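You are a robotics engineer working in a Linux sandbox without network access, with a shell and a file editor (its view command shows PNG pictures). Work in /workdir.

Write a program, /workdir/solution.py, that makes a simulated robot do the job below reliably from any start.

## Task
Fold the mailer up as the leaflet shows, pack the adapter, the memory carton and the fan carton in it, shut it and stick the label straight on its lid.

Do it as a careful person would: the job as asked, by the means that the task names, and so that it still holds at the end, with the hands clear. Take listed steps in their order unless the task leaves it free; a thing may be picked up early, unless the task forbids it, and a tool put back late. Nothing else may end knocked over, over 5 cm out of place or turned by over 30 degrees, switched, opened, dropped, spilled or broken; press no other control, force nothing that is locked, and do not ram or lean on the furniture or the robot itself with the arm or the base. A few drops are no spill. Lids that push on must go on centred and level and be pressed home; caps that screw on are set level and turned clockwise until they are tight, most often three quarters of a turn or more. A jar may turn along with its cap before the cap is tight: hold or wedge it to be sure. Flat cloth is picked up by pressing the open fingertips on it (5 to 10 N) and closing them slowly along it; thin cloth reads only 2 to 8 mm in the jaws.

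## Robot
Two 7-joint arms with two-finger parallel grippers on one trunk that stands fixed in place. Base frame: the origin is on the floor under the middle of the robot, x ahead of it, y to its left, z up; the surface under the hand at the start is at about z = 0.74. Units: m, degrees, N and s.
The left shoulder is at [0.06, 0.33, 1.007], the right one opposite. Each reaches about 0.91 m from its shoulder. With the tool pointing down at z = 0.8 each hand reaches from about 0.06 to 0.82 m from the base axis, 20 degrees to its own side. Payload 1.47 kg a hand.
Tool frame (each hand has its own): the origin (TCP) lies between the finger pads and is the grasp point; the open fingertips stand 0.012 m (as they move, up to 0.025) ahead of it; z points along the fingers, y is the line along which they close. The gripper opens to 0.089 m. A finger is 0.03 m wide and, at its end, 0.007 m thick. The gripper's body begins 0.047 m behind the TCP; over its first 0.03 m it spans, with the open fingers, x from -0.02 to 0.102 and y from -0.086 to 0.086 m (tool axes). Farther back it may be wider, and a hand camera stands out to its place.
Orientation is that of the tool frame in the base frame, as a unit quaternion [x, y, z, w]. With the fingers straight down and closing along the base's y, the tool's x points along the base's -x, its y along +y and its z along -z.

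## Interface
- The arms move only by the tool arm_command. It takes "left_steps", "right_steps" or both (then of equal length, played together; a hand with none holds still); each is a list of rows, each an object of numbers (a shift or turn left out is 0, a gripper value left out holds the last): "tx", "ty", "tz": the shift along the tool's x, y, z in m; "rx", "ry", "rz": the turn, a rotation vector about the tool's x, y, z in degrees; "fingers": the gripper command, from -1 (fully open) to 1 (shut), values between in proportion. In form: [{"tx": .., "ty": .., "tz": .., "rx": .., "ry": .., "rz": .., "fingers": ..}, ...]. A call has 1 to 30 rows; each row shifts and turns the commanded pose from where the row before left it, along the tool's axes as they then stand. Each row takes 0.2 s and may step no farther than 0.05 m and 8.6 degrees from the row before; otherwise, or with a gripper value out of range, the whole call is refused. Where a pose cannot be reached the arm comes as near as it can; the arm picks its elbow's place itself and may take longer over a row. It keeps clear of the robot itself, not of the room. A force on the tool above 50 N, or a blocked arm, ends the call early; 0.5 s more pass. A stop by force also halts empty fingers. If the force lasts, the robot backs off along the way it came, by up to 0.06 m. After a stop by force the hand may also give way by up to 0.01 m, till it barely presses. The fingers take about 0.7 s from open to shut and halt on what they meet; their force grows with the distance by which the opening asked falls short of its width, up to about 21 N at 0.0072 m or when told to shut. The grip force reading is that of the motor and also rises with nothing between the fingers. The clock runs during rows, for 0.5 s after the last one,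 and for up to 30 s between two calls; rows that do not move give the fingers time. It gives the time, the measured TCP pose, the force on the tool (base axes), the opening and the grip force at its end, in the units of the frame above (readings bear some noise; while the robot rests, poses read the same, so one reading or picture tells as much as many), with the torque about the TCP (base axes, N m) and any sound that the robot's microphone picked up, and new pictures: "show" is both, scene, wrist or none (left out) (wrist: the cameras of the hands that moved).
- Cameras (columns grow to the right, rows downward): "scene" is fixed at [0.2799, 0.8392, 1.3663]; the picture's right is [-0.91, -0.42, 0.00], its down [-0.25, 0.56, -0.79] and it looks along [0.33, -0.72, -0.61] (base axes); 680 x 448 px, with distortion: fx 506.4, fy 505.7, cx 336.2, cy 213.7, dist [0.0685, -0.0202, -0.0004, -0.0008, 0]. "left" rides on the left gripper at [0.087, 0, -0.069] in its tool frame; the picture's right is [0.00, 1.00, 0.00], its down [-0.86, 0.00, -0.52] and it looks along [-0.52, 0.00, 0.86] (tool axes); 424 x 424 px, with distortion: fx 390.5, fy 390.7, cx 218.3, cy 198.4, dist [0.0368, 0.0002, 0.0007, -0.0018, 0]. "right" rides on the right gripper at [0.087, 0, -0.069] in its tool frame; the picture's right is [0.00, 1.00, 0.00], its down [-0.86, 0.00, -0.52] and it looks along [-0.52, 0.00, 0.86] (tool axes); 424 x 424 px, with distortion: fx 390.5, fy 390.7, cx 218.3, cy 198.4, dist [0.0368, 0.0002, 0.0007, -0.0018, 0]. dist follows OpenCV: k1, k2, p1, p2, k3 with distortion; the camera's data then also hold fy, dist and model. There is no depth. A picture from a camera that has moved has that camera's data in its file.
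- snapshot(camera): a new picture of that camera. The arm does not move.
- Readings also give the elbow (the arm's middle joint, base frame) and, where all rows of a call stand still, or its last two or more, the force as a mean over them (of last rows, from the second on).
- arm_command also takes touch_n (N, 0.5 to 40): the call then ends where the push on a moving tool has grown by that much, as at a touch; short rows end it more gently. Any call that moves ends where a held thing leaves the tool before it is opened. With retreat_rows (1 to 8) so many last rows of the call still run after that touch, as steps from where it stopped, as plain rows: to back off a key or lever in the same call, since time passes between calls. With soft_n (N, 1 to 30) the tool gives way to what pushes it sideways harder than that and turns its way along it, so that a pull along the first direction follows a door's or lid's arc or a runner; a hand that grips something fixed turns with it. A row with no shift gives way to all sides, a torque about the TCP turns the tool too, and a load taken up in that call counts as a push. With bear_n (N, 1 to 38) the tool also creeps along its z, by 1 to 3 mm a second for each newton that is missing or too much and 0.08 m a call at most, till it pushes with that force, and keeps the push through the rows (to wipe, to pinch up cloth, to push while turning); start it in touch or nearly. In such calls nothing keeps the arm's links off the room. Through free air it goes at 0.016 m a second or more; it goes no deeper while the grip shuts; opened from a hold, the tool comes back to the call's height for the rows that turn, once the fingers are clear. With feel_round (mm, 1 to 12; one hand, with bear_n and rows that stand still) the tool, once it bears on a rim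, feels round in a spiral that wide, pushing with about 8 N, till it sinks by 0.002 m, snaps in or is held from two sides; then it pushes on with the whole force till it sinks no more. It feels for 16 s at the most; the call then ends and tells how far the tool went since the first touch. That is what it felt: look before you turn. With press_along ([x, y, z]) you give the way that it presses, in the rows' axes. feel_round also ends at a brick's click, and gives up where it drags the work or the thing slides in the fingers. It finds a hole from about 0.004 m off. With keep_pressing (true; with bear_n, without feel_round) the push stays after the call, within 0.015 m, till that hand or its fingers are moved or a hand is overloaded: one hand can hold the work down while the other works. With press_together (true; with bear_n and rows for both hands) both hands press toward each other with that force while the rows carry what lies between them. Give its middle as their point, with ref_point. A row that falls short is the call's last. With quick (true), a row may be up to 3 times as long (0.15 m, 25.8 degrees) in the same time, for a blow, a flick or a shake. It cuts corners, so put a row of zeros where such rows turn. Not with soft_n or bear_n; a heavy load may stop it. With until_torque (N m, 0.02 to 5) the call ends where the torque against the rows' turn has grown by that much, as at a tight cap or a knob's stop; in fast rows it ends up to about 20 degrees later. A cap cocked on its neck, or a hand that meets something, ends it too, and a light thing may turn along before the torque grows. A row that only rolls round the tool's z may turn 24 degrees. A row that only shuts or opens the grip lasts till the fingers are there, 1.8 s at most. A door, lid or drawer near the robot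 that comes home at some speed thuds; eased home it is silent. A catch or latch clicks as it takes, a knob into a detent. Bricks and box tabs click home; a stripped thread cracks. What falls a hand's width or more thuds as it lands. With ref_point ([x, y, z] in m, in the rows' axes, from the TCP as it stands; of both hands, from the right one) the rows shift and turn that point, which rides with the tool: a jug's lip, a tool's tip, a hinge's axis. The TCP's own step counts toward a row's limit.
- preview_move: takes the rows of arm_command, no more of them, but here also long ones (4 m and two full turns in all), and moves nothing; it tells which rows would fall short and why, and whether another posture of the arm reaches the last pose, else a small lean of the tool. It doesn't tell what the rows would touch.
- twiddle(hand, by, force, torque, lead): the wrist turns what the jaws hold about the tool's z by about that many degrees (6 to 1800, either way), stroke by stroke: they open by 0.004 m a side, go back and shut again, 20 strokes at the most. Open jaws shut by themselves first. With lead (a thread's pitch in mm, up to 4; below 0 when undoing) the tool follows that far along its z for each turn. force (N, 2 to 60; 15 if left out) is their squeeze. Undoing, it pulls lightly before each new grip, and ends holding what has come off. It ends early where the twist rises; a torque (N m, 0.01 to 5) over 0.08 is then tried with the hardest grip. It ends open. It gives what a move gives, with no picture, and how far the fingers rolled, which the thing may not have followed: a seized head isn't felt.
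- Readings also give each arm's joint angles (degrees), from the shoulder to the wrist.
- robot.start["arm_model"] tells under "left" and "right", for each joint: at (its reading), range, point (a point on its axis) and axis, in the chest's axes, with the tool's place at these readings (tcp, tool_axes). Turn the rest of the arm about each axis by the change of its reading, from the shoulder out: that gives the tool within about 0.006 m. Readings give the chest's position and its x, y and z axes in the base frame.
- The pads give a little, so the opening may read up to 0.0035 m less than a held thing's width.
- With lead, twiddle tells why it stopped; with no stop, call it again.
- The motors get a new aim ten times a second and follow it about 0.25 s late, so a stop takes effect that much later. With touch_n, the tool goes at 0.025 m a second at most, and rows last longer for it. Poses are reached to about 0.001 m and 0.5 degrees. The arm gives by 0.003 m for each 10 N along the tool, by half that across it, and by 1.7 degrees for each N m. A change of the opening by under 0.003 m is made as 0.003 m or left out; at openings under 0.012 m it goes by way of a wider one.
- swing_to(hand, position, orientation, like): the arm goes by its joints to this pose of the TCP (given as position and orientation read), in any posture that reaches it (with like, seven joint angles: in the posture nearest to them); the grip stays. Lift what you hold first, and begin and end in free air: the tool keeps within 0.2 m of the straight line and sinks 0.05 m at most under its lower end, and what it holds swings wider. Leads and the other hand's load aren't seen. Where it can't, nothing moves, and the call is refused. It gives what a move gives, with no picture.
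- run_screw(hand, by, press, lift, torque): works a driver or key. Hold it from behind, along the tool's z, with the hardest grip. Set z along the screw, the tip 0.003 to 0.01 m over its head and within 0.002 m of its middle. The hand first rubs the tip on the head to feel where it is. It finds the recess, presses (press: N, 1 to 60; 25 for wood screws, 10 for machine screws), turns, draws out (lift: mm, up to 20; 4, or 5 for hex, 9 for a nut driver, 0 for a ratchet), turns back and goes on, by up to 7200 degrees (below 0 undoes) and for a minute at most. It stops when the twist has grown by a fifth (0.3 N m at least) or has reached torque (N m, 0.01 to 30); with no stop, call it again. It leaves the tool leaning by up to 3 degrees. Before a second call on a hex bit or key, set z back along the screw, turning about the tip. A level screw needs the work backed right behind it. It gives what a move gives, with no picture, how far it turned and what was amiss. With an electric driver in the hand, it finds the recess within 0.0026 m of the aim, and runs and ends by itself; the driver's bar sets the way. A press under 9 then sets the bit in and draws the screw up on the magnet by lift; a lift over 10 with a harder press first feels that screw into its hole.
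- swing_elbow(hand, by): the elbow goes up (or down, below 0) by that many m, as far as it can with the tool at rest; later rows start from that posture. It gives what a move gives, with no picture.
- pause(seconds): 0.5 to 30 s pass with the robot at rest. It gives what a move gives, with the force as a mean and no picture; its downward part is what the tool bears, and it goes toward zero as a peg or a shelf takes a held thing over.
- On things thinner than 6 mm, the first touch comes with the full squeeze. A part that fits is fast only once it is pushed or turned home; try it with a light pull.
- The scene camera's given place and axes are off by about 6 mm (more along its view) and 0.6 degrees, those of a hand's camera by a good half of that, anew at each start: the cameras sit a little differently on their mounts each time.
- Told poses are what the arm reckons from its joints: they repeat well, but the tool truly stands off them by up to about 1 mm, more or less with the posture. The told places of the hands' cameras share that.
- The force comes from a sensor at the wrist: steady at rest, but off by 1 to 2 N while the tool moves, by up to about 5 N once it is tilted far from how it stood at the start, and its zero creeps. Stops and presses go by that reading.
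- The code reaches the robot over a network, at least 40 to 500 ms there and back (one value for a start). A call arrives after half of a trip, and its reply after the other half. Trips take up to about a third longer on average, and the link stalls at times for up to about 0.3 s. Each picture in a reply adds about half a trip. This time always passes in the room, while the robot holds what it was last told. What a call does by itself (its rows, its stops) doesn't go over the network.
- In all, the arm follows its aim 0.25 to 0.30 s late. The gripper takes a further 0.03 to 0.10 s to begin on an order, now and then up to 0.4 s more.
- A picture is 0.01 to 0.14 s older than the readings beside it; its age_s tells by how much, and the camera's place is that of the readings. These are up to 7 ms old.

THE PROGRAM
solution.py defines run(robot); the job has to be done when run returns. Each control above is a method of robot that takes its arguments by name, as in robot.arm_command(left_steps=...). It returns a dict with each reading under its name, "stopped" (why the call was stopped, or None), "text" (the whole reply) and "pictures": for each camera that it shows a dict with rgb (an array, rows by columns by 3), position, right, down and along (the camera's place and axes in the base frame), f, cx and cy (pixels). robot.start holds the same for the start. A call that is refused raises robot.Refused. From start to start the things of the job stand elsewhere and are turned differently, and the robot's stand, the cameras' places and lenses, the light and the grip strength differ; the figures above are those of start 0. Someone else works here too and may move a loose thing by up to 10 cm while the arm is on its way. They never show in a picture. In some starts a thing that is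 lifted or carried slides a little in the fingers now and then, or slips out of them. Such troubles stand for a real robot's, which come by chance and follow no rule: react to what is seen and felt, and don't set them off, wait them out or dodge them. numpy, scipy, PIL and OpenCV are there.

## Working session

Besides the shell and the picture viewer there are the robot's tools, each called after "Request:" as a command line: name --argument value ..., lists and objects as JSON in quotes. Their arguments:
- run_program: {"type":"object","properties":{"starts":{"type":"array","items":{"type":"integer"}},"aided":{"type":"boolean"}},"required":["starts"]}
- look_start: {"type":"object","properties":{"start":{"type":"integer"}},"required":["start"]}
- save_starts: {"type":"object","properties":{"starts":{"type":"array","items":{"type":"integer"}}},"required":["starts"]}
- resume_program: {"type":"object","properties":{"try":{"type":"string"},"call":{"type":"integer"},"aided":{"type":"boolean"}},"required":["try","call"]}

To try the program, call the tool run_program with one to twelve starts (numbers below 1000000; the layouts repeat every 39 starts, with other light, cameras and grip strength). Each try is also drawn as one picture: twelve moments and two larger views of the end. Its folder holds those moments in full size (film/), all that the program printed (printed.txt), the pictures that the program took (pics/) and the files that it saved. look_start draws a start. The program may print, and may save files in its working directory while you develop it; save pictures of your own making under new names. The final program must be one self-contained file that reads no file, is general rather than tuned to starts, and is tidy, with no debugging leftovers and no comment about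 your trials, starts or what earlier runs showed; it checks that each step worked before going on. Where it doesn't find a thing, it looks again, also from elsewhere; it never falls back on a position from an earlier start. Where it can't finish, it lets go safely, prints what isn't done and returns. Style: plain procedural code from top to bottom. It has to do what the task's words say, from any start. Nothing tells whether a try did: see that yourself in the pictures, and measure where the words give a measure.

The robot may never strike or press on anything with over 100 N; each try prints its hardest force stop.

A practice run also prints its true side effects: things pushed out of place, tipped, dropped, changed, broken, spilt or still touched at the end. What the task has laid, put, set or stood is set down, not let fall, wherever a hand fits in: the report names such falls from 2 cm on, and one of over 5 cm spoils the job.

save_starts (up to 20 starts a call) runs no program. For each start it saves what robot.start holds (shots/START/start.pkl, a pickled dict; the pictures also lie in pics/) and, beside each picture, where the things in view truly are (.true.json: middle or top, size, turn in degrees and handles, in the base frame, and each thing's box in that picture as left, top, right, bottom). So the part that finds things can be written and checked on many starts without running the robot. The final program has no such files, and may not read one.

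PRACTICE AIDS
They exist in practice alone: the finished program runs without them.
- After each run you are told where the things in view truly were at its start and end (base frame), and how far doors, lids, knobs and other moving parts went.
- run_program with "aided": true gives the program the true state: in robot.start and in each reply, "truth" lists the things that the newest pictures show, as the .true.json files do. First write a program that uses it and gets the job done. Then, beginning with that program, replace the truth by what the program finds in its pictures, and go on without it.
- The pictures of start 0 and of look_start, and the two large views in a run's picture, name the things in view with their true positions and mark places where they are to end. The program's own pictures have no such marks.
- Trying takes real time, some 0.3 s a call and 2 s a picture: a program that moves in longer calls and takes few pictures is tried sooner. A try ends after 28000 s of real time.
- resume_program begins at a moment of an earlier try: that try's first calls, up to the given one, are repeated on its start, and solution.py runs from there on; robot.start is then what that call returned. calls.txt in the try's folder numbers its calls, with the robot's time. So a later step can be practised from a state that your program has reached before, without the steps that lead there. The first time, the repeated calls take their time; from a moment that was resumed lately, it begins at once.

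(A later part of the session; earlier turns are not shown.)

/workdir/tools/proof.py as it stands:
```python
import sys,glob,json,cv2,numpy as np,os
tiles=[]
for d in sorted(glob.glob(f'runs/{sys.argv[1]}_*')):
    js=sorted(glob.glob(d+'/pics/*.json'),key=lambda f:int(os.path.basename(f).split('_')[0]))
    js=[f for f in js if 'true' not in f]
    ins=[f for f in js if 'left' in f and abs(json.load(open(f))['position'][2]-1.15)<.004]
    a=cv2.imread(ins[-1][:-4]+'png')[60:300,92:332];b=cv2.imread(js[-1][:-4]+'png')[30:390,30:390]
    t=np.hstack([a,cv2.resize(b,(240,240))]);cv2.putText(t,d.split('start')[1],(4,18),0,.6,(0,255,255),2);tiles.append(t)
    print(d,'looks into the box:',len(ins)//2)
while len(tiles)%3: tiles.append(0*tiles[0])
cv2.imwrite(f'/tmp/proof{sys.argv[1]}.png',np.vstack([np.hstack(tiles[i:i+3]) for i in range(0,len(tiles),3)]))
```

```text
truly, parts that move: mailer right front ear turns from 90 (shut) to 0 (open) degrees: -0 at the start, -1.4 to 153.2 on the way, 89.5 at the end; mailer right wall top turns from 90 (shut) to 0 (open) degrees: 0 at the start, -0.1 to 99.1 on the way, 90.3 at the end; mailer right inner wall turns from 90 (shut) to 0 (open) degrees: 0 at the start, 0 to 109.9 on the way, 89 at the end; mailer right outer wall turns from 90 (shut) to 0 (open) degrees: -0 at the start, -1.4 to 90.4 on the way, 89.6 at the end; mailer front wall turns from 90 (shut) to 0 (open) degrees: 0 at the start, 0 to 125.8 on the way, 89.4 at the end; mailer right back ear turns from 90 (shut) to 0 (open) degrees: 0 at the start, -70.5 to 161.8 on the way, 89.5 at the end; mailer left front ear turns from 90 (shut) to 0 (open) degrees: -0 at the start, -1.5 to 161.4 on the way, 89.5 at the end; mailer back wall turns from 90 (shut) to 0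 (open) degrees: -0 at the start, -0 to 160.2 on the way, 90.8 at the end
The mailer is folded, packed, shut and labelled.

start 295: the program ran to its end; ended at 1264 s after 653 calls; force stops 0; side effects: none; picture: runs/119_start295/film.png
truly, at the start (base frame, m): mailer middle [0.452, 0.066, 0.741], turned -79.0 degrees; adapter middle [0.47, 0.455, 0.758], turned 85.0 degrees; mailer inside top [0.456, 0.067, 0.743], turned -79.0 degrees; memory carton middle [0.546, 0.448, 0.754], turned 85.0 degrees; fan carton middle [0.627, 0.442, 0.755], turned 85.0 degrees; label middle [0.609, -0.184, 0.815], turned -89.0 degrees; mailer right outer wall middle [0.476, -0.057, 0.741], turned to -0.0 degrees (shut 90.0, open 0.0); mailer right back ear middle [0.562, -0.03, 0.741], turned to 0.0 degrees (shut 90.0, open 0.0); mailer right wall top middle [0.483, -0.091, 0.741], turned to 0.0 degrees (shut 90.0, open 0.0); mailer right inner wall middle [0.49, -0.124, 0.741], turned to 0.0 degrees (shut 90.0, open 0.0); mailer back wall middle [0.541, 0.084, 0.741], turned to -0.0 degrees (shut 90.0, open 0.0); mailer right front ear middle [0.387, -0.065, 0.741], turned to -0.0 degrees (shut 90.0, open 0.0); mailer right lid wing middle [0.649, -0.002, 0.741], turned to 0.0 degrees (shut 90.0, open 0.0); mailer front wall middle [0.363, 0.048, 0.741], turned to -0.0 degrees (shut 90.0, open 0.0); label feeder middle [0.646, -0.183, 0.777], turned -89.0 degrees; mailer lid middle [0.628, 0.101, 0.741], turned to -0.0 degrees (shut 90.0, open 0.0)
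truly, at the end (base frame, m): label middle [0.516, 0.029, 0.804], turned -89.0 degrees; mailer right wall top middle [0.517, -0.039, 0.805], turned to 87.8 degrees (shut 90.0, open 0.0); mailer left wall top middle [0.513, 0.141, 0.805], turned to 87.7 degrees (shut 90.0, open 0.0); mailer right outer wall middle [0.517, -0.043, 0.773], turned to 89.6 degrees (shut 90.0, open 0.0); mailer right lid wing middle [0.518, -0.029, 0.779], turned to 95.1 degrees (shut 90.0, open 0.0); mailer right inner wall middle [0.517, -0.036, 0.774], turned to 91.6 degrees (shut 90.0, open 0.0); label feeder middle [0.646, -0.183, 0.777], turned -89.0 degrees; mailer left lid wing middle [0.514, 0.132, 0.779], turned to 92.4 degrees (shut 90.0, open 0.0); mailer left outer wall middle [0.513, 0.144, 0.773], turned to 89.6 degrees (shut 90.0, open 0.0); mailer left inner wall middle [0.513, 0.137, 0.774], turned to 91.6 degrees (shut 90.0, open 0.0); mailer lid middle [0.516, 0.051, 0.802], turned to 91.5 degrees (shut 90.0, open 0.0); mailer front wall middle [0.456, 0.049, 0.773], turned to 89.4 degrees (shut 90.0, open 0.0); mailer tuck flap middle [0.459, 0.049, 0.772], turned to 88.1 degrees (shut 90.0, open 0.0); mailer back wall middle [0.573, 0.052, 0.773], turned to 90.8 degrees (shut 90.0, open 0.0); grey work tray middle [0.552, 0.448, 0.744], turned 85.0 degrees; red plug middle [0.504, -0.478, 0.745], turned 6.0 degrees
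truly, parts that move: mailer right outer wall turns from 90 (shut) to 0 (open) degrees: -0 at the start, -0 to 90.4 on the way, 89.6 at the end; mailer right back ear turns from 90 (shut) to 0 (open) degrees: 0 at the start, -72.1 to 158.3 on the way, 89.5 at the end; mailer right wall top turns from 90 (shut) to 0 (open) degrees: 0 at the start, -0.1 to 99.4 on the way, 87.8 at the end; mailer right inner wall turns from 90 (shut) to 0 (open) degrees: 0 at the start, 0 to 101.5 on the way, 91.6 at the end; mailer back wall turns from 90 (shut) to 0 (open) degrees: -0 at the start, -0 to 160.6 on the way, 90.8 at the end; mailer right front ear turns from 90 (shut) to 0 (open) degrees: -0 at the start, -1.5 to 157.3 on the way, 89.5 at the end; mailer right lid wing turns from 90 (shut) to 0 (open) degrees: 0 at the start, 0 to 164.6 on the way, 95.1 at the end; mailer front wall turns from 90 (shut) to 0 (open) degrees: -0 at the start, -0 to 125.3 on the way, 89.4 at the end
The mailer is folded, packed, shut and labelled.

start 296: the program ran to its end; ended at 1125 s after 660 calls; force stops 0; side effects: none; picture: runs/119_start296/film.png
truly, at the start (base frame, m): mailer middle [0.484, 0.03, 0.741], turned -81.0 degrees; adapter middle [0.491, 0.343, 0.758], turned 115.0 degrees; mailer inside top [0.488, 0.031, 0.743], turned -81.0 degrees; memory carton middle [0.56, 0.375, 0.754], turned 115.0 degrees; fan carton middle [0.634, 0.409, 0.755], turned 115.0 degrees; label middle [0.697, -0.238, 0.815], turned -58.0 degrees; mailer right front ear middle [0.415, -0.099, 0.741], turned to -0.0 degrees (shut 90.0, open 0.0); mailer right outer wall middle [0.505, -0.093, 0.741], turned to -0.0 degrees (shut 90.0, open 0.0); mailer right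 wall top middle [0.51, -0.127, 0.741], turned to 0.0 degrees (shut 90.0, open 0.0); mailer right inner wall middle [0.516, -0.161, 0.741], turned to 0.0 degrees (shut 90.0, open 0.0); grey work tray middle [0.565, 0.377, 0.744], turned 115.0 degrees; mailer front wall middle [0.395, 0.016, 0.741], turned to -0.0 degrees (shut 90.0, open 0.0); mailer right back ear middle [0.591, -0.07, 0.741], turned to 0.0 degrees (shut 90.0, open 0.0); mailer left inner wall middle [0.453, 0.222, 0.741], turned to 0.0 degrees (shut 90.0, open 0.0); mailer back wall middle [0.574, 0.045, 0.741], turned to -0.0 degrees (shut 90.0, open 0.0); mailer left wall top middle [0.458, 0.188, 0.741], turned to 0.0 degrees (shut 90.0, open 0.0)
truly, at the end (base frame, m): label middle [0.517, 0.009, 0.804], turned -90.0 degrees; mailer right wall top middle [0.516, -0.061, 0.805], turned to 90.3 degrees (shut 90.0, open 0.0); mailer left wall top middle [0.517, 0.12, 0.804], turned to 93.3 degrees (shut 90.0, open 0.0); mailer right outer wall middle [0.516, -0.064, 0.773], turned to 89.6 degrees (shut 90.0, open 0.0); mailer right lid wing middle [0.517, -0.051, 0.779], turned to 94.3 degrees (shut 90.0, open 0.0); mailer right inner wall middle [0.516, -0.057, 0.773], turned to 89.1 degrees (shut 90.0, open 0.0); mailer left outer wall middle [0.517, 0.123, 0.773], turned to 89.6 degrees (shut 90.0, open 0.0); mailer left lid wing middle [0.518, 0.109, 0.779], turned to 95.2 degrees (shut 90.0, open 0.0); mailer left inner wall middle [0.517, 0.116, 0.773], turned to 86.0 degrees (shut 90.0, open 0.0); mailer lid middle [0.518, 0.03, 0.802], turned to 91.5 degrees (shut 90.0, open 0.0); mailer front wall middle [0.458, 0.03, 0.773], turned to 89.4 degrees (shut 90.0, open 0.0); mailer tuck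 flap middle [0.461, 0.03, 0.772], turned to 88.1 degrees (shut 90.0, open 0.0); grey work tray middle [0.565, 0.377, 0.744], turned 115.0 degrees; mailer back wall middle [0.575, 0.029, 0.773], turned to 90.8 degrees (shut 90.0, open 0.0); label feeder middle [0.729, -0.218, 0.777], turned -58.0 degrees
truly, parts that move: mailer right front ear turns from 90 (shut) to 0 (open) degrees: -0 at the start, -1.4 to 154 on the way, 89.5 at the end; mailer right outer wall turns from 90 (shut) to 0 (open) degrees: -0 at the start, -0.3 to 90.4 on the way, 89.6 at the end; mailer right wall top turns from 90 (shut) to 0 (open) degrees: 0 at the start, -0.1 to 99.3 on the way, 90.3 at the end; mailer right inner wall turns from 90 (shut) to 0 (open) degrees: 0 at the start, 0 to 109.9 on the way, 89.1 at the end; mailer front wall turns from 90 (shut) to 0 (open) degrees: -0 at the start, -0 to 125 on the way, 89.4 at the end; mailer right back ear turns from 90 (shut) to 0 (open) degrees: 0 at the start, -71.2 to 160.8 on the way, 89.5 at the end; mailer left inner wall turns from 90 (shut) to 0 (open) degrees: 0 at the start, 0 to 107.9 on the way, 86 at the end; mailer back wall turns from 90 (shut) to 0 (open) degrees: -0 at the start, -0 to 160.4 on the way, 90.8 at the end
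The mailer is folded, packed, shut and labelled.

start 298: the program ran to its end; ended at 1086 s after 678 calls; force stops 0; side effects: none; picture: runs/119_start298/film.png
truly, at the start (base frame, m): mailer middle [0.517, 0.105, 0.741], turned -93.0 degrees; adapter middle [0.419, 0.443, 0.758], turned 92.0 degrees; mailer inside top [0.521, 0.105, 0.743], turned -93.0 degrees; memory carton middle [0.495, 0.446, 0.754], turned 92.0 degrees; fan carton middle [0.576, 0.448, 0.755], turned 92.0 degrees; label middle [0.719, -0.163, 0.815], turned -87.0 degrees; grey work tray middle [0.501, 0.446, 0.744], turned 92.0 degrees; mailer right outer wall middle [0.51, -0.019, 0.741], turned to -0.0 degrees (shut 90.0, open 0.0); mailer right wall top middle [0.508, -0.054, 0.741], turned to 0.0 degrees (shut 90.0, open 0.0); mailer right back ear middle [0.6, -0.015, 0.741], turned to 0.0 degrees (shut 90.0, open 0.0); mailer left inner wall middle [0.527, 0.299, 0.741], turned to 0.0 degrees (shut 90.0, open 0.0); mailer right front ear middle [0.422, -0.006, 0.741], turned to -0.0 degrees (shut 90.0, open 0.0); mailer right inner wall middle [0.507, -0.089, 0.741], turned to 0.0 degrees (shut 90.0, open 0.0); mailer back wall middle [0.607, 0.101, 0.741], turned to -0.0 degrees (shut 90.0, open 0.0); mailer front wall middle [0.427, 0.11, 0.741], turned to 0.0 degrees (shut 90.0, open 0.0); mailer left wall top middle [0.525, 0.265, 0.741], turned to 0.0 degrees (shut 90.0, open 0.0)
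truly, at the end (base frame, m): label middle [0.535, 0.032, 0.804], turned -87.0 degrees; mailer right wall top middle [0.538, -0.038, 0.804], turned to 91.0 degrees (shut 90.0, open 0.0); mailer left wall top middle [0.529, 0.142, 0.804], turned to 92.5 degrees (shut 90.0, open 0.0); mailer right outer wall middle [0.538, -0.041, 0.773], turned to 89.6 degrees (shut 90.0, open 0.0); mailer right lid wing middle [0.538, -0.028, 0.779], turned to 94.6 degrees (shut 90.0, open 0.0); mailer right inner wall middle [0.537, -0.034, 0.773], turned to 88.3 degrees (shut 90.0, open 0.0); mailer left outer wall middle [0.529, 0.145, 0.773], turned to 89.6 degrees (shut 90.0, open 0.0); mailer left lid wing middle [0.53, 0.133, 0.779], turned to 93.5 degrees (shut 90.0, open 0.0); mailer left inner wall middle [0.529, 0.138, 0.773], turned to 86.8 degrees (shut 90.0, open 0.0); mailer lid middle [0.534, 0.052, 0.802], turned to 91.5 degrees (shut 90.0, open 0.0); mailer front wall middle [0.474, 0.049, 0.773], turned to 89.4 degrees (shut 90.0, open 0.0); mailer tuck flap middle [0.477, 0.049, 0.772], turned to 88.1 degrees (shut 90.0, open 0.0); grey work tray middle [0.501, 0.446, 0.744], turned 92.0 degrees; mailer back wall middle [0.592, 0.055, 0.773], turned to 90.8 degrees (shut 90.0, open 0.0); label feeder middle [0.756, -0.161, 0.777], turned -87.0 degrees; blue plug middle [0.557, -0.416, 0.744], turned 10.0 degrees
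truly, parts that move: mailer right outer wall turns from 90 (shut) to 0 (open) degrees: -0 at the start, -0.2 to 90.4 on the way, 89.6 at the end; mailer right wall top turns from 90 (shut) to 0 (open) degrees: 0 at the start, -0.1 to 99.6 on the way, 91 at the end; mailer right back ear turns from 90 (shut) to 0 (open) degrees: 0 at the start, -54 to 158.5 on the way, 89.5 at the end; mailer left inner wall turns from 90 (shut) to 0 (open) degrees: 0 at the start, 0 to 109 on the way, 86.8 at the end; mailer right front ear turns from 90 (shut) to 0 (open) degrees: -0 at the start, -1.5 to 154.6 on the way, 89.5 at the end; mailer right inner wall turns from 90 (shut) to 0 (open) degrees: 0 at the start, 0 to 109.6 on the way, 88.3 at the end; mailer back wall turns from 90 (shut) to 0 (open) degrees: -0 at the start, -0 to 156.2 on the way, 90.8 at the end; mailer front wall turns from 90 (shut) to 0 (open) degrees: 0 at the start, 0 to 125.2 on the way, 89.4 at the end
The mailer is folded, packed, shut and labelled.
```

```bash
cd /workdir && python3 tools/proof.py 119; grep -hv 's \(swing_to\|arm_command\|snapshot\|pause\)$' runs/11[89]_*/calls.txt | cut -d' ' -f4- | sed 's/[0-9.]\+/N/g' | cut -c1-110 | sort | uniq -c | sort -rn | head
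```

```text
runs/119_start285 looks into the box: 3
runs/119_start286 looks into the box: 3
runs/119_start287 looks into the box: 3
runs/119_start288 looks into the box: 3
runs/119_start290 looks into the box: 4
runs/119_start291 looks into the box: 3
runs/119_start292 looks into the box: 3
runs/119_start293 looks into the box: 3
runs/119_start294 looks into the box: 4
runs/119_start295 looks into the box: 3
runs/119_start296 looks into the box: 3
runs/119_start298 looks into the box: 3
```

View /tmp/proof119.png

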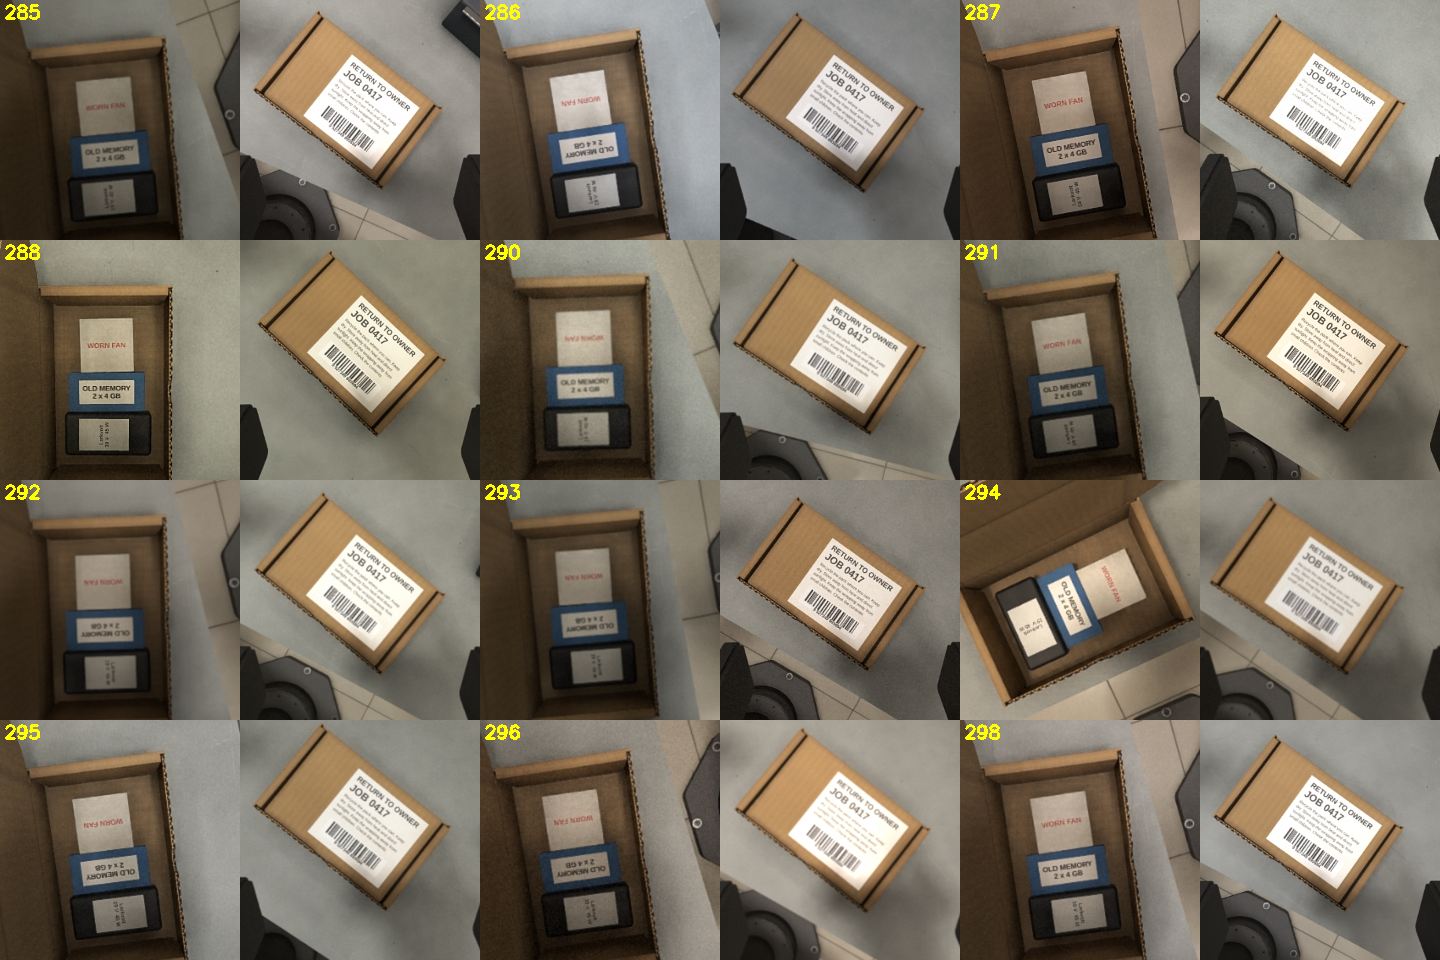

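Request:
run_program --starts '[300,301,303,305,307,308,311]'

```text
start 300: the program ran to its end; ended at 1055 s after 633 calls; force stops 0; side effects: none; picture: runs/120_start300/film.png
truly, at the start (base frame, m): mailer middle [0.54, 0.11, 0.741], turned -89.0 degrees; adapter middle [0.715, 0.321, 0.758], turned 170.0 degrees; mailer inside top [0.544, 0.11, 0.743], turned -89.0 degrees; memory carton middle [0.728, 0.396, 0.754], turned 170.0 degrees; fan carton middle [0.742, 0.476, 0.755], turned 170.0 degrees; label middle [0.698, -0.144, 0.815], turned -92.0 degrees; mailer right front ear middle [0.452, -0.007, 0.741], turned to -0.0 degrees (shut 90.0, open 0.0); mailer right inner wall middle [0.543, -0.084, 0.741], turned to 0.0 degrees (shut 90.0, open 0.0); mailer right wall top middle [0.542, -0.05, 0.741], turned to 0.0 degrees (shut 90.0, open 0.0); mailer right outer wall middle [0.542, -0.015, 0.741], turned to -0.0 degrees (shut 90.0, open 0.0); mailer front wall middle [0.45, 0.109, 0.741], turned to 0.0 degrees (shut 90.0, open 0.0); mailer right back ear middle [0.631, -0.005, 0.741], turned to 0.0 degrees (shut 90.0, open 0.0); mailer left front ear middle [0.449, 0.225, 0.741], turned to -0.0 degrees (shut 90.0, open 0.0); mailer left inner wall middle [0.538, 0.304, 0.741], turned to 0.0 degrees (shut 90.0, open 0.0); mailer back wall middle [0.631, 0.111, 0.741], turned to -0.0 degrees (shut 90.0, open 0.0); label feeder middle [0.735, -0.146, 0.777], turned -92.0 degrees
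truly, at the end (base frame, m): label middle [0.518, 0.01, 0.804], turned -87.0 degrees; mailer right wall top middle [0.522, -0.06, 0.805], turned to 88.0 degrees (shut 90.0, open 0.0); mailer left wall top middle [0.514, 0.12, 0.804], turned to 91.4 degrees (shut 90.0, open 0.0); mailer right outer wall middle [0.522, -0.063, 0.773], turned to 89.6 degrees (shut 90.0, open 0.0); mailer right lid wing middle [0.522, -0.049, 0.779], turned to 95.6 degrees (shut 90.0, open 0.0); mailer right inner wall middle [0.522, -0.056, 0.774], turned to 91.4 degrees (shut 90.0, open 0.0); mailer left lid wing middle [0.515, 0.112, 0.779], turned to 91.5 degrees (shut 90.0, open 0.0); mailer left outer wall middle [0.514, 0.124, 0.773], turned to 89.6 degrees (shut 90.0, open 0.0); mailer lid middle [0.518, 0.03, 0.802], turned to 91.5 degrees (shut 90.0, open 0.0); mailer front wall middle [0.459, 0.028, 0.773], turned to 89.4 degrees (shut 90.0, open 0.0); mailer tuck flap middle [0.462, 0.028, 0.772], turned to 88.1 degrees (shut 90.0, open 0.0); mailer back wall middle [0.576, 0.033, 0.773], turned to 90.8 degrees (shut 90.0, open 0.0); label feeder middle [0.735, -0.146, 0.777], turned -92.0 degrees; blue plug middle [0.5, -0.464, 0.744], turned 4.0 degrees; red plug middle [0.547, -0.461, 0.745], turned 4.0 degrees; yellow plug middle [0.593, -0.456, 0.746], turned 4.0 degrees
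truly, parts that move: mailer right front ear turns from 90 (shut) to 0 (open) degrees: -0 at the start, -1.5 to 155.2 on the way, 89.5 at the end; mailer right inner wall turns from 90 (shut) to 0 (open) degrees: 0 at the start, 0 to 100.6 on the way, 91.4 at the end; mailer right wall top turns from 90 (shut) to 0 (open) degrees: 0 at the start, -0.1 to 99.5 on the way, 88 at the end; mailer right outer wall turns from 90 (shut) to 0 (open) degrees: -0 at the start, -0.2 to 90.4 on the way, 89.6 at the end; mailer front wall turns from 90 (shut) to 0 (open) degrees: 0 at the start, 0 to 125.5 on the way, 89.4 at the end; mailer right back ear turns from 90 (shut) to 0 (open) degrees: 0 at the start, -69.4 to 158.7 on the way, 89.5 at the end; mailer left front ear turns from 90 (shut) to 0 (open) degrees: -0 at the start, -1.5 to 155.7 on the way, 89.5 at the end; mailer left inner wall turns from 90 (shut) to 0 (open) degrees: 0 at the start, 0 to 106.6 on the way, 87.9 at the end
The mailer is folded, packed, shut and labelled.

start 301: the program ran to its end; ended at 1229 s after 723 calls; force stops 0; side effects: none; picture: runs/120_start301/film.png
truly, at the start (base frame, m): mailer middle [0.434, -0.17, 0.741], turned -115.0 degrees; adapter middle [0.666, 0.116, 0.758], turned -115.0 degrees; mailer inside top [0.437, -0.172, 0.743], turned -115.0 degrees; memory carton middle [0.597, 0.148, 0.754], turned -115.0 degrees; fan carton middle [0.524, 0.182, 0.755], turned -115.0 degrees; label middle [0.432, -0.432, 0.815], turned -139.0 degrees; mailer right back ear middle [0.465, -0.313, 0.741], turned to 0.0 degrees (shut 90.0, open 0.0); mailer right lid wing middle [0.552, -0.342, 0.741], turned to 0.0 degrees (shut 90.0, open 0.0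); mailer back wall middle [0.516, -0.209, 0.741], turned to -0.0 degrees (shut 90.0, open 0.0); mailer right outer wall middle [0.381, -0.283, 0.741], turned to -0.0 degrees (shut 90.0, open 0.0); label feeder middle [0.456, -0.46, 0.777], turned -139.0 degrees; mailer right wall top middle [0.366, -0.315, 0.741], turned to 0.0 degrees (shut 90.0, open 0.0); mailer lid middle [0.596, -0.246, 0.741], turned to -0.0 degrees (shut 90.0, open 0.0); mailer right inner wall middle [0.351, -0.346, 0.741], turned to 0.0 degrees (shut 90.0, open 0.0); mailer left inner wall middle [0.516, 0.006, 0.741], turned to 0.0 degrees (shut 90.0, open 0.0); mailer left wall top middle [0.502, -0.025, 0.741], turned to 0.0 degrees (shut 90.0, open 0.0)
truly, at the end (base frame, m): label middle [0.5, -0.073, 0.804], turned -90.0 degrees; mailer right wall top middle [0.501, -0.143, 0.805], turned to 90.1 degrees (shut 90.0, open 0.0); mailer left wall top middle [0.5, 0.037, 0.805], turned to 85.8 degrees (shut 90.0, open 0.0); mailer right outer wall middle [0.501, -0.146, 0.773], turned to 89.6 degrees (shut 90.0, open 0.0); mailer right lid wing middle [0.502, -0.132, 0.779], turned to 97.3 degrees (shut 90.0, open 0.0); label feeder middle [0.457, -0.459, 0.777], turned -139.0 degrees; mailer right inner wall middle [0.501, -0.139, 0.773], turned to 89.2 degrees (shut 90.0, open 0.0); mailer left outer wall middle [0.5, 0.041, 0.773], turned to 89.6 degrees (shut 90.0, open 0.0); mailer left lid wing middle [0.501, 0.027, 0.779], turned to 96.0 degrees (shut 90.0, open 0.0); mailer lid middle [0.501, -0.053, 0.802], turned to 91.5 degrees (shut 90.0, open 0.0); grey work tray middle [0.592, 0.15, 0.744], turned -115.0 degrees; mailer front wall middle [0.441, -0.053, 0.773], turned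 to 89.4 degrees (shut 90.0, open 0.0); mailer tuck flap middle [0.444, -0.053, 0.772], turned to 88.1 degrees (shut 90.0, open 0.0); mailer back wall middle [0.559, -0.052, 0.773], turned to 90.8 degrees (shut 90.0, open 0.0)
truly, parts that move: mailer right back ear turns from 90 (shut) to 0 (open) degrees: 0 at the start, -64.6 to 160.2 on the way, 89.5 at the end; mailer right lid wing turns from 90 (shut) to 0 (open) degrees: 0 at the start, 0 to 168.5 on the way, 97.3 at the end; mailer back wall turns from 90 (shut) to 0 (open) degrees: -0 at the start, -0 to 159 on the way, 90.8 at the end; mailer right outer wall turns from 90 (shut) to 0 (open) degrees: -0 at the start, -0 to 90.4 on the way, 89.6 at the end; mailer right wall top turns from 90 (shut) to 0 (open) degrees: 0 at the start, -0.1 to 99.1 on the way, 90.1 at the end; mailer lid turns from 90 (shut) to 0 (open) degrees: -0 at the start, -0.9 to 91.5 on the way, 91.5 at the end; mailer right inner wall turns from 90 (shut) to 0 (open) degrees: 0 at the start, 0 to 108.1 on the way, 89.2 at the end; mailer left inner wall turns from 90 (shut) to 0 (open) degrees: 0 at the start, 0 to 102.3 on the way, 93.5 at the end
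The mailer is folded, packed, shut and labelled.

start 303: the program ran to its end; ended at 1046 s after 632 calls; force stops 0; side effects: none; picture: runs/120_start303/film.png
truly, at the start (base frame, m): mailer middle [0.554, 0.178, 0.741], turned -96.0 degrees; adapter middle [0.77, 0.422, 0.758], turned -137.0 degrees; mailer inside top [0.558, 0.178, 0.743], turned -96.0 degrees; memory carton middle [0.718, 0.477, 0.754], turned -137.0 degrees; fan carton middle [0.662, 0.536, 0.755], turned -137.0 degrees; label middle [0.783, -0.062, 0.815], turned -77.0 degrees; mailer right inner wall middle [0.535, -0.015, 0.741], turned to 0.0 degrees (shut 90.0, open 0.0); mailer right front ear middle [0.454, 0.071, 0.741], turned to -0.0 degrees (shut 90.0, open 0.0); mailer right wall top middle [0.539, 0.019, 0.741], turned to 0.0 degrees (shut 90.0, open 0.0); mailer right outer wall middle [0.542, 0.054, 0.741], turned to -0.0 degrees (shut 90.0, open 0.0); mailer left inner wall middle [0.573, 0.371, 0.741], turned to 0.0 degrees (shut 90.0, open 0.0); mailer left front ear middle [0.477, 0.303, 0.741], turned to -0.0 degrees (shut 90.0, open 0.0); mailer right back ear middle [0.632, 0.054, 0.741], turned to 0.0 degrees (shut 90.0, open 0.0); mailer left wall top middle [0.57, 0.337, 0.741], turned to 0.0 degrees (shut 90.0, open 0.0); mailer front wall middle [0.465, 0.187, 0.741], turned to 0.0 degrees (shut 90.0, open 0.0); mailer left outer wall middle [0.567, 0.303, 0.741], turned to -0.0 degrees (shut 90.0, open 0.0)
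truly, at the end (base frame, m): label middle [0.576, 0.106, 0.804], turned -88.0 degrees; mailer right wall top middle [0.579, 0.037, 0.805], turned to 86.2 degrees (shut 90.0, open 0.0); mailer left wall top middle [0.57, 0.217, 0.805], turned to 88.6 degrees (shut 90.0, open 0.0); mailer right outer wall middle [0.579, 0.033, 0.773], turned to 89.6 degrees (shut 90.0, open 0.0); mailer right lid wing middle [0.58, 0.046, 0.779], turned to 94.0 degrees (shut 90.0, open 0.0); mailer right inner wall middle [0.579, 0.04, 0.774], turned to 93.1 degrees (shut 90.0, open 0.0); mailer left lid wing middle [0.572, 0.207, 0.779], turned to 93.8 degrees (shut 90.0, open 0.0); mailer left outer wall middle [0.57, 0.22, 0.773], turned to 89.6 degrees (shut 90.0, open 0.0); mailer left inner wall middle [0.571, 0.213, 0.774], turned to 90.8 degrees (shut 90.0, open 0.0); mailer lid middle [0.575, 0.127, 0.802], turned to 91.5 degrees (shut 90.0, open 0.0); mailer front wall middle [0.515, 0.124, 0.773], turned to 89.4 degrees (shut 90.0, open 0.0); mailer tuck flap middle [0.519, 0.124, 0.772], turned to 88.1 degrees (shut 90.0, open 0.0); mailer back wall middle [0.633, 0.129, 0.773], turned to 90.8 degrees (shut 90.0, open 0.0); label feeder middle [0.819, -0.054, 0.777], turned -77.0 degrees; grey work tray middle [0.714, 0.482, 0.744], turned -137.0 degrees
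truly, parts that move: mailer right inner wall turns from 90 (shut) to 0 (open) degrees: 0 at the start, 0 to 110.1 on the way, 93.1 at the end; mailer right front ear turns from 90 (shut) to 0 (open) degrees: -0 at the start, -1.5 to 154 on the way, 89.5 at the end; mailer right wall top turns from 90 (shut) to 0 (open) degrees: 0 at the start, -0.1 to 99.5 on the way, 86.2 at the end; mailer right outer wall turns from 90 (shut) to 0 (open) degrees: -0 at the start, -0.1 to 90.4 on the way, 89.6 at the end; mailer left inner wall turns from 90 (shut) to 0 (open) degrees: 0 at the start, 0 to 110.1 on the way, 90.8 at the end; mailer left front ear turns from 90 (shut) to 0 (open) degrees: -0 at the start, -1.4 to 158.1 on the way, 89.5 at the end; mailer right back ear turns from 90 (shut) to 0 (open) degrees: 0 at the start, -68.8 to 160 on the way, 89.5 at the end; mailer left wall top turns from 90 (shut) to 0 (open) degrees: 0 at the start, 0 to 99.6 on the way, 88.6 at the end
The mailer is folded, packed, shut and labelled.

start 305: the program ran to its end; ended at 1232 s after 653 calls; force stops 0; side effects: none; picture: runs/120_start305/film.png
truly, at the start (base frame, m): mailer middle [0.598, 0.13, 0.741], turned -71.0 degrees; adapter middle [0.558, 0.432, 0.758], turned 86.0 degrees; mailer inside top [0.602, 0.132, 0.743], turned -71.0 degrees; memory carton middle [0.634, 0.427, 0.754], turned 86.0 degrees; fan carton middle [0.715, 0.421, 0.755], turned 86.0 degrees; label middle [0.697, -0.188, 0.815], turned -112.0 degrees; mailer right front ear middle [0.551, -0.008, 0.741], turned to -0.0 degrees (shut 90.0, open 0.0); mailer front wall middle [0.513, 0.101, 0.741], turned to 0.0 degrees (shut 90.0, open 0.0); mailer right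 outer wall middle [0.638, 0.012, 0.741], turned to -0.0 degrees (shut 90.0, open 0.0); mailer right wall top middle [0.649, -0.021, 0.741], turned to 0.0 degrees (shut 90.0, open 0.0); mailer left inner wall middle [0.536, 0.314, 0.741], turned to 0.0 degrees (shut 90.0, open 0.0); mailer right inner wall middle [0.66, -0.054, 0.741], turned to 0.0 degrees (shut 90.0, open 0.0); mailer left front ear middle [0.476, 0.212, 0.741], turned to -0.0 degrees (shut 90.0, open 0.0); mailer left wall top middle [0.547, 0.282, 0.741], turned to 0.0 degrees (shut 90.0, open 0.0); mailer left outer wall middle [0.558, 0.249, 0.741], turned to -0.0 degrees (shut 90.0, open 0.0); mailer right back ear middle [0.72, 0.049, 0.741], turned to 0.0 degrees (shut 90.0, open 0.0)
truly, at the end (base frame, m): label middle [0.578, 0.028, 0.804], turned -88.0 degrees; mailer right wall top middle [0.58, -0.043, 0.805], turned to 85.6 degrees (shut 90.0, open 0.0); mailer left wall top middle [0.573, 0.138, 0.805], turned to 88.1 degrees (shut 90.0, open 0.0); mailer right outer wall middle [0.58, -0.046, 0.773], turned to 89.6 degrees (shut 90.0, open 0.0); mailer right lid wing middle [0.58, -0.032, 0.779], turned to 95.4 degrees (shut 90.0, open 0.0); mailer right inner wall middle [0.58, -0.039, 0.774], turned to 93.7 degrees (shut 90.0, open 0.0); mailer left outer wall middle [0.572, 0.141, 0.773], turned to 89.6 degrees (shut 90.0, open 0.0); mailer left lid wing middle [0.574, 0.128, 0.779], turned to 94.2 degrees (shut 90.0, open 0.0); label feeder middle [0.731, -0.201, 0.777], turned -112.0 degrees; mailer lid middle [0.577, 0.048, 0.802], turned to 91.5 degrees (shut 90.0, open 0.0); mailer front wall middle [0.517, 0.045, 0.773], turned to 89.4 degrees (shut 90.0, open 0.0);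 mailer tuck flap middle [0.52, 0.045, 0.772], turned to 88.1 degrees (shut 90.0, open 0.0); mailer back wall middle [0.635, 0.05, 0.773], turned to 90.8 degrees (shut 90.0, open 0.0); grey work tray middle [0.64, 0.426, 0.744], turned 86.0 degrees; blue plug middle [0.555, -0.455, 0.744], turned 4.0 degrees; red plug middle [0.602, -0.451, 0.745], turned 4.0 degrees
truly, parts that move: mailer right front ear turns from 90 (shut) to 0 (open) degrees: -0 at the start, -1.5 to 154.8 on the way, 89.5 at the end; mailer front wall turns from 90 (shut) to 0 (open) degrees: 0 at the start, 0 to 125 on the way, 89.4 at the end; mailer right outer wall turns from 90 (shut) to 0 (open) degrees: -0 at the start, -1.1 to 90.4 on the way, 89.6 at the end; mailer right wall top turns from 90 (shut) to 0 (open) degrees: 0 at the start, -0.1 to 99.4 on the way, 85.6 at the end; mailer left inner wall turns from 90 (shut) to 0 (open) degrees: 0 at the start, 0 to 109.2 on the way, 91.2 at the end; mailer right inner wall turns from 90 (shut) to 0 (open) degrees: 0 at the start, 0 to 109.3 on the way, 93.7 at the end; mailer left front ear turns from 90 (shut) to 0 (open) degrees: -0 at the start, -1.4 to 160.3 on the way, 89.5 at the end; mailer left wall top turns from 90 (shut) to 0 (open) degrees: 0 at the start, 0 to 99.3 on the way, 88.1 at the end
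The mailer is folded, packed, shut and labelled.

start 307: the program ran to its end; ended at 1048 s after 633 calls; force stops 0; side effects: none; picture: runs/120_start307/film.png
truly, at the start (base frame, m): mailer middle [0.454, 0.102, 0.741], turned -107.0 degrees; adapter middle [0.513, 0.465, 0.758], turned 76.0 degrees; mailer inside top [0.458, 0.101, 0.743], turned -107.0 degrees; memory carton middle [0.586, 0.446, 0.754], turned 76.0 degrees; fan carton middle [0.665, 0.426, 0.755], turned 76.0 degrees; label middle [0.583, -0.227, 0.815], turned -120.0 degrees; mailer right wall top middle [0.408, -0.051, 0.741], turned to 0.0 degrees (shut 90.0, open 0.0); mailer right back ear middle [0.506, -0.035, 0.741], turned to 0.0 degrees (shut 90.0, open 0.0); mailer right outer wall middle [0.418, -0.017, 0.741], turned to -0.0 degrees (shut 90.0, open 0.0); mailer right inner wall middle [0.398, -0.083, 0.741], turned to 0.0 degrees (shut 90.0, open 0.0); grey work tray middle [0.592, 0.445, 0.744], turned 76.0 degrees; mailer right lid wing middle [0.596, -0.05, 0.741], turned to 0.0 degrees (shut 90.0, open 0.0); mailer right front ear middle [0.335, 0.017, 0.741], turned to -0.0 degrees (shut 90.0, open 0.0); mailer back wall middle [0.541, 0.076, 0.741], turned to -0.0 degrees (shut 90.0, open 0.0); mailer left inner wall middle [0.51, 0.288, 0.741], turned to 0.0 degrees (shut 90.0, open 0.0); mailer left wall top middle [0.5, 0.255, 0.741], turned to 0.0 degrees (shut 90.0, open 0.0)
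truly, at the end (base frame, m): label middle [0.518, 0.01, 0.804], turned -90.0 degrees; mailer right wall top middle [0.519, -0.06, 0.805], turned to 86.9 degrees (shut 90.0, open 0.0); mailer left wall top middle [0.518, 0.12, 0.804], turned to 92.9 degrees (shut 90.0, open 0.0); label feeder middle [0.615, -0.246, 0.777], turned -120.0 degrees; mailer right outer wall middle [0.519, -0.063, 0.773], turned to 89.6 degrees (shut 90.0, open 0.0); mailer right lid wing middle [0.52, -0.05, 0.779], turned to 95.1 degrees (shut 90.0, open 0.0); mailer right inner wall middle [0.519, -0.056, 0.774], turned to 92.5 degrees (shut 90.0, open 0.0); mailer left lid wing middle [0.519, 0.112, 0.779], turned to 90.0 degrees (shut 90.0, open 0.0); mailer left outer wall middle [0.518, 0.124, 0.773], turned to 89.6 degrees (shut 90.0, open 0.0); mailer left inner wall middle [0.518, 0.117, 0.773], turned to 86.5 degrees (shut 90.0, open 0.0); mailer lid middle [0.519, 0.03, 0.802], turned to 91.5 degrees (shut 90.0, open 0.0); mailer front wall middle [0.459, 0.03, 0.773], turned to 89.4 degrees (shut 90.0, open 0.0); mailer tuck flap middle [0.462, 0.03, 0.772], turned to 88.1 degrees (shut 90.0, open 0.0); mailer back wall middle [0.577, 0.031, 0.773], turned to 90.8 degrees (shut 90.0, open 0.0); yellow plug middle [0.511, -0.45, 0.746], turned 5.0 degrees; red plug middle [0.465, -0.455, 0.745], turned 5.0 degrees
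truly, parts that move: mailer right wall top turns from 90 (shut) to 0 (open) degrees: 0 at the start, -0.1 to 99.5 on the way, 86.9 at the end; mailer right back ear turns from 90 (shut) to 0 (open) degrees: 0 at the start, -70.3 to 158.4 on the way, 89.5 at the end; mailer right outer wall turns from 90 (shut) to 0 (open) degrees: -0 at the start, -0 to 90.4 on the way, 89.6 at the end; mailer right inner wall turns from 90 (shut) to 0 (open) degrees: 0 at the start, 0 to 109.8 on the way, 92.5 at the end; mailer right lid wing turns from 90 (shut) to 0 (open) degrees: 0 at the start, 0 to 165.8 on the way, 95.1 at the end; mailer right front ear turns from 90 (shut) to 0 (open) degrees: -0 at the start, -1.5 to 157.3 on the way, 89.5 at the end; mailer back wall turns from 90 (shut) to 0 (open) degrees: -0 at the start, -0 to 160.3 on the way, 90.8 at the end; mailer left inner wall turns from 90 (shut) to 0 (open) degrees: 0 at the start, 0 to 109.5 on the way, 86.5 at the end
The mailer is folded, packed, shut and labelled.

start 308: the program ran to its end; ended at 1184 s after 629 calls; force stops 0; side effects: none; picture: runs/120_start308/film.png
truly, at the start (base frame, m): mailer middle [0.515, -0.001, 0.741], turned -88.0 degrees; adapter middle [0.61, 0.336, 0.758], turned -87.0 degrees; mailer inside top [0.519, -0.001, 0.743], turned -88.0 degrees; memory carton middle [0.534, 0.331, 0.754], turned -87.0 degrees; fan carton middle [0.453, 0.327, 0.755], turned -87.0 degrees; label middle [0.628, -0.253, 0.815], turned -58.0 degrees; mailer right front ear middle [0.429, -0.119, 0.741], turned to -0.0 degrees (shut 90.0, open 0.0); mailer right outer wall middle [0.518, -0.126, 0.741], turned to -0.0 degrees (shut 90.0, open 0.0); mailer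 right wall top middle [0.52, -0.16, 0.741], turned to 0.0 degrees (shut 90.0, open 0.0); mailer right inner wall middle [0.521, -0.195, 0.741], turned to 0.0 degrees (shut 90.0, open 0.0); mailer front wall middle [0.425, -0.003, 0.741], turned to 0.0 degrees (shut 90.0, open 0.0); mailer right back ear middle [0.607, -0.114, 0.741], turned to 0.0 degrees (shut 90.0, open 0.0); mailer back wall middle [0.605, 0.002, 0.741], turned to -0.0 degrees (shut 90.0, open 0.0); label feeder middle [0.66, -0.234, 0.777], turned -58.0 degrees; mailer left front ear middle [0.422, 0.113, 0.741], turned to -0.0 degrees (shut 90.0, open 0.0); grey work tray middle [0.528, 0.331, 0.744], turned -87.0 degrees
truly, at the end (base frame, m): label middle [0.517, 0.005, 0.804], turned -87.0 degrees; mailer right wall top middle [0.523, -0.066, 0.804], turned to 91.9 degrees (shut 90.0, open 0.0); mailer left wall top middle [0.513, 0.114, 0.804], turned to 91.6 degrees (shut 90.0, open 0.0); mailer right outer wall middle [0.523, -0.069, 0.773], turned to 89.6 degrees (shut 90.0, open 0.0); mailer right lid wing middle [0.523, -0.055, 0.779], turned to 95.2 degrees (shut 90.0, open 0.0); mailer right inner wall middle [0.523, -0.062, 0.773], turned to 87.4 degrees (shut 90.0, open 0.0); label feeder middle [0.66, -0.234, 0.777], turned -58.0 degrees; mailer left lid wing middle [0.515, 0.106, 0.779], turned to 90.7 degrees (shut 90.0, open 0.0); mailer left outer wall middle [0.513, 0.118, 0.773], turned to 89.6 degrees (shut 90.0, open 0.0); mailer lid middle [0.519, 0.024, 0.802], turned to 91.5 degrees (shut 90.0, open 0.0); grey work tray middle [0.528, 0.331, 0.744], turned -87.0 degrees; mailer front wall middle [0.459, 0.021, 0.773], turned to 89.4 degrees (shut 90.0, open 0.0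); mailer tuck flap middle [0.462, 0.021, 0.772], turned to 88.1 degrees (shut 90.0, open 0.0); mailer back wall middle [0.577, 0.028, 0.773], turned to 90.8 degrees (shut 90.0, open 0.0); red plug middle [0.545, -0.527, 0.745], turned 10.0 degrees; blue plug middle [0.499, -0.536, 0.744], turned 10.0 degrees
truly, parts that move: mailer right front ear turns from 90 (shut) to 0 (open) degrees: -0 at the start, -1.5 to 157.4 on the way, 89.5 at the end; mailer right outer wall turns from 90 (shut) to 0 (open) degrees: -0 at the start, -1.4 to 90.4 on the way, 89.6 at the end; mailer right wall top turns from 90 (shut) to 0 (open) degrees: 0 at the start, -0.1 to 99.4 on the way, 91.9 at the end; mailer right inner wall turns from 90 (shut) to 0 (open) degrees: 0 at the start, 0 to 109.7 on the way, 87.4 at the end; mailer front wall turns from 90 (shut) to 0 (open) degrees: 0 at the start, 0 to 125.1 on the way, 89.4 at the end; mailer right back ear turns from 90 (shut) to 0 (open) degrees: 0 at the start, -73.3 to 158.2 on the way, 89.5 at the end; mailer back wall turns from 90 (shut) to 0 (open) degrees: -0 at the start, -0 to 161 on the way, 90.8 at the end; mailer left front ear turns from 90 (shut) to 0 (open) degrees: -0 at the start, -1.5 to 154.3 on the way, 89.5 at the end
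The mailer is folded, packed, shut and labelled.

start 311: the program ran to its end; ended at 1122 s after 653 calls; force stops 0; side effects: none; picture: runs/120_start311/film.png
truly, at the start (base frame, m): mailer middle [0.506, 0.102, 0.741], turned -84.0 degrees; adapter middle [0.771, 0.321, 0.758], turned -97.0 degrees; mailer inside top [0.51, 0.102, 0.743], turned -84.0 degrees; memory carton middle [0.695, 0.33, 0.754], turned -97.0 degrees; fan carton middle [0.615, 0.34, 0.755], turned -97.0 degrees; label middle [0.563, -0.314, 0.815], turned -62.0 degrees; mailer left inner wall middle [0.487, 0.295, 0.741], turned to 0.0 degrees (shut 90.0, open 0.0); mailer left wall top middle [0.49, 0.261, 0.741], turned to 0.0 degrees (shut 90.0, open 0.0); mailer left outer wall middle [0.494, 0.226, 0.741], turned to -0.0 degrees (shut 90.0, open 0.0); mailer left front ear middle [0.406, 0.208, 0.741], turned to -0.0 degrees (shut 90.0, open 0.0); mailer left back ear middle [0.584, 0.226, 0.741], turned to 0.0 degrees (shut 90.0, open 0.0); mailer right front ear middle [0.429, -0.023, 0.741], turned to -0.0 degrees (shut 90.0, open 0.0); mailer front wall middle [0.416, 0.093, 0.741], turned to 0.0 degrees (shut 90.0, open 0.0); mailer right wall top middle [0.522, -0.058, 0.741], turned to 0.0 degrees (shut 90.0, open 0.0); mailer right inner wall middle [0.525, -0.092, 0.741], turned to 0.0 degrees (shut 90.0, open 0.0); mailer right outer wall middle [0.519, -0.023, 0.741], turned to -0.0 degrees (shut 90.0, open 0.0)
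truly, at the end (base frame, m): label middle [0.518, 0.002, 0.804], turned -88.0 degrees; mailer right wall top middle [0.523, -0.067, 0.804], turned to 91.6 degrees (shut 90.0, open 0.0); mailer left wall top middle [0.518, 0.113, 0.804], turned to 91.6 degrees (shut 90.0, open 0.0); label feeder middle [0.596, -0.296, 0.777], turned -62.0 degrees; mailer right outer wall middle [0.523, -0.07, 0.773], turned to 89.6 degrees (shut 90.0, open 0.0); mailer right lid wing middle [0.524, -0.057, 0.779], turned to 94.0 degrees (shut 90.0, open 0.0); mailer right inner wall middle [0.523, -0.063, 0.773], turned to 87.8 degrees (shut 90.0, open 0.0); mailer left lid wing middle [0.519, 0.104, 0.779], turned to 92.4 degrees (shut 90.0, open 0.0); mailer left outer wall middle [0.518, 0.117, 0.773], turned to 89.6 degrees (shut 90.0, open 0.0); mailer left inner wall middle [0.518, 0.109, 0.773], turned to 87.8 degrees (shut 90.0, open 0.0); mailer lid middle [0.521, 0.023, 0.802], turned to 91.5 degrees (shut 90.0, open 0.0); mailer front wall middle [0.461, 0.021, 0.773], turned to 89.4 degrees (shut 90.0, open 0.0); mailer tuck flap middle [0.464, 0.021, 0.772], turned to 88.1 degrees (shut 90.0, open 0.0); mailer back wall middle [0.579, 0.025, 0.773], turned to 90.8 degrees (shut 90.0, open 0.0); grey work tray middle [0.689, 0.331, 0.744], turned -97.0 degrees; yellow plug middle [0.495, -0.525, 0.746], turned -2.0 degrees
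truly, parts that move: mailer left inner wall turns from 90 (shut) to 0 (open) degrees: 0 at the start, 0 to 109.6 on the way, 87.8 at the end; mailer left wall top turns from 90 (shut) to 0 (open) degrees: 0 at the start, 0 to 99.5 on the way, 91.6 at the end; mailer left outer wall turns from 90 (shut) to 0 (open) degrees: -0 at the start, -0 to 90.4 on the way, 89.6 at the end; mailer left front ear turns from 90 (shut) to 0 (open) degrees: -0 at the start, -1.4 to 158.5 on the way, 89.5 at the end; mailer left back ear turns from 90 (shut) to 0 (open) degrees: 0 at the start, -68.5 to 155.7 on the way, 89.5 at the end; mailer right front ear turns from 90 (shut) to 0 (open) degrees: -0 at the start, -1.4 to 155 on the way, 89.5 at the end; mailer front wall turns from 90 (shut) to 0 (open) degrees: 0 at the start, 0 to 125 on the way, 89.4 at the end; mailer right wall top turns from 90 (shut) to 0 (open) degrees: 0 at the start, -0.1 to 99.5 on the way, 91.6 at the end
The mailer is folded, packed, shut and labelled.
```

```bash
cd /workdir && python3 tools/proof.py 120; cmp solution.py final_118.py && cmp solution.py runs/120_start300/solution.py && echo "solution.py is the tried final build"; grep -nE '#D|log\(|open\(|pickle|truth|import ' solution.py; python3 -c "
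import cv2;a=cv2.imread('/tmp/proof120.png');cv2.imwrite('/tmp/proof120s.png',cv2.resize(a,None,fx=.75,fy=.75,interpolation=cv2.INTER_AREA))"
```

```text
runs/120_start300 looks into the box: 3
runs/120_start301 looks into the box: 4
runs/120_start303 looks into the box: 3
runs/120_start305 looks into the box: 3
runs/120_start307 looks into the box: 3
runs/120_start308 looks into the box: 3
runs/120_start311 looks into the box: 3
solution.py is the tried final build
8:import re
9:from contextlib import suppress
11:import cv2
12:import numpy as np
13:from scipy.ndimage import map_coordinates
14:from scipy.optimize import minimize
15:from scipy.spatial.transform import Rotation
506:    logs = np.log(cv2.GaussianBlur(np.float32(pic['rgb']), (0, 0), 0.7) + 4)
```

View /tmp/proof120s.png

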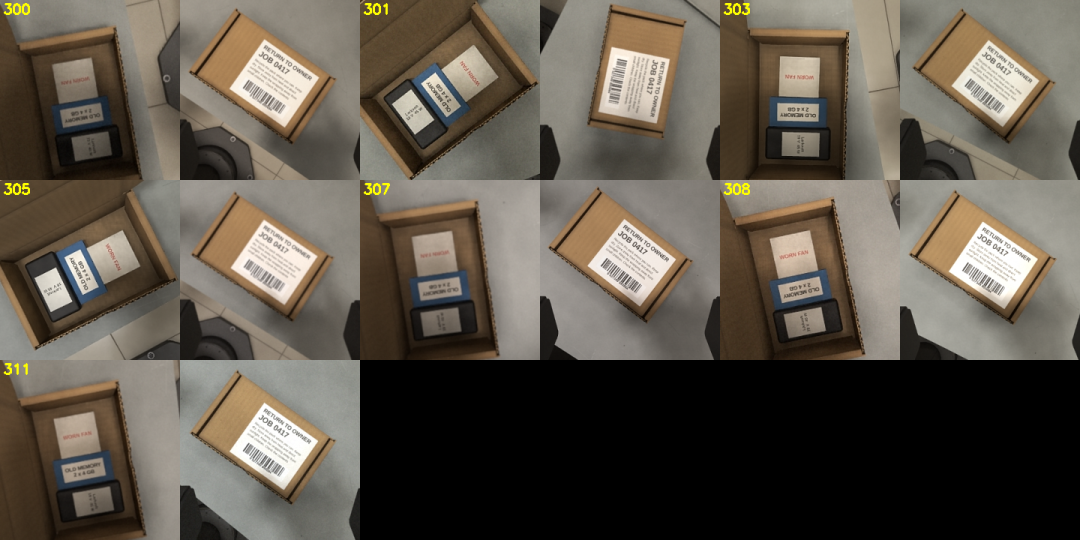

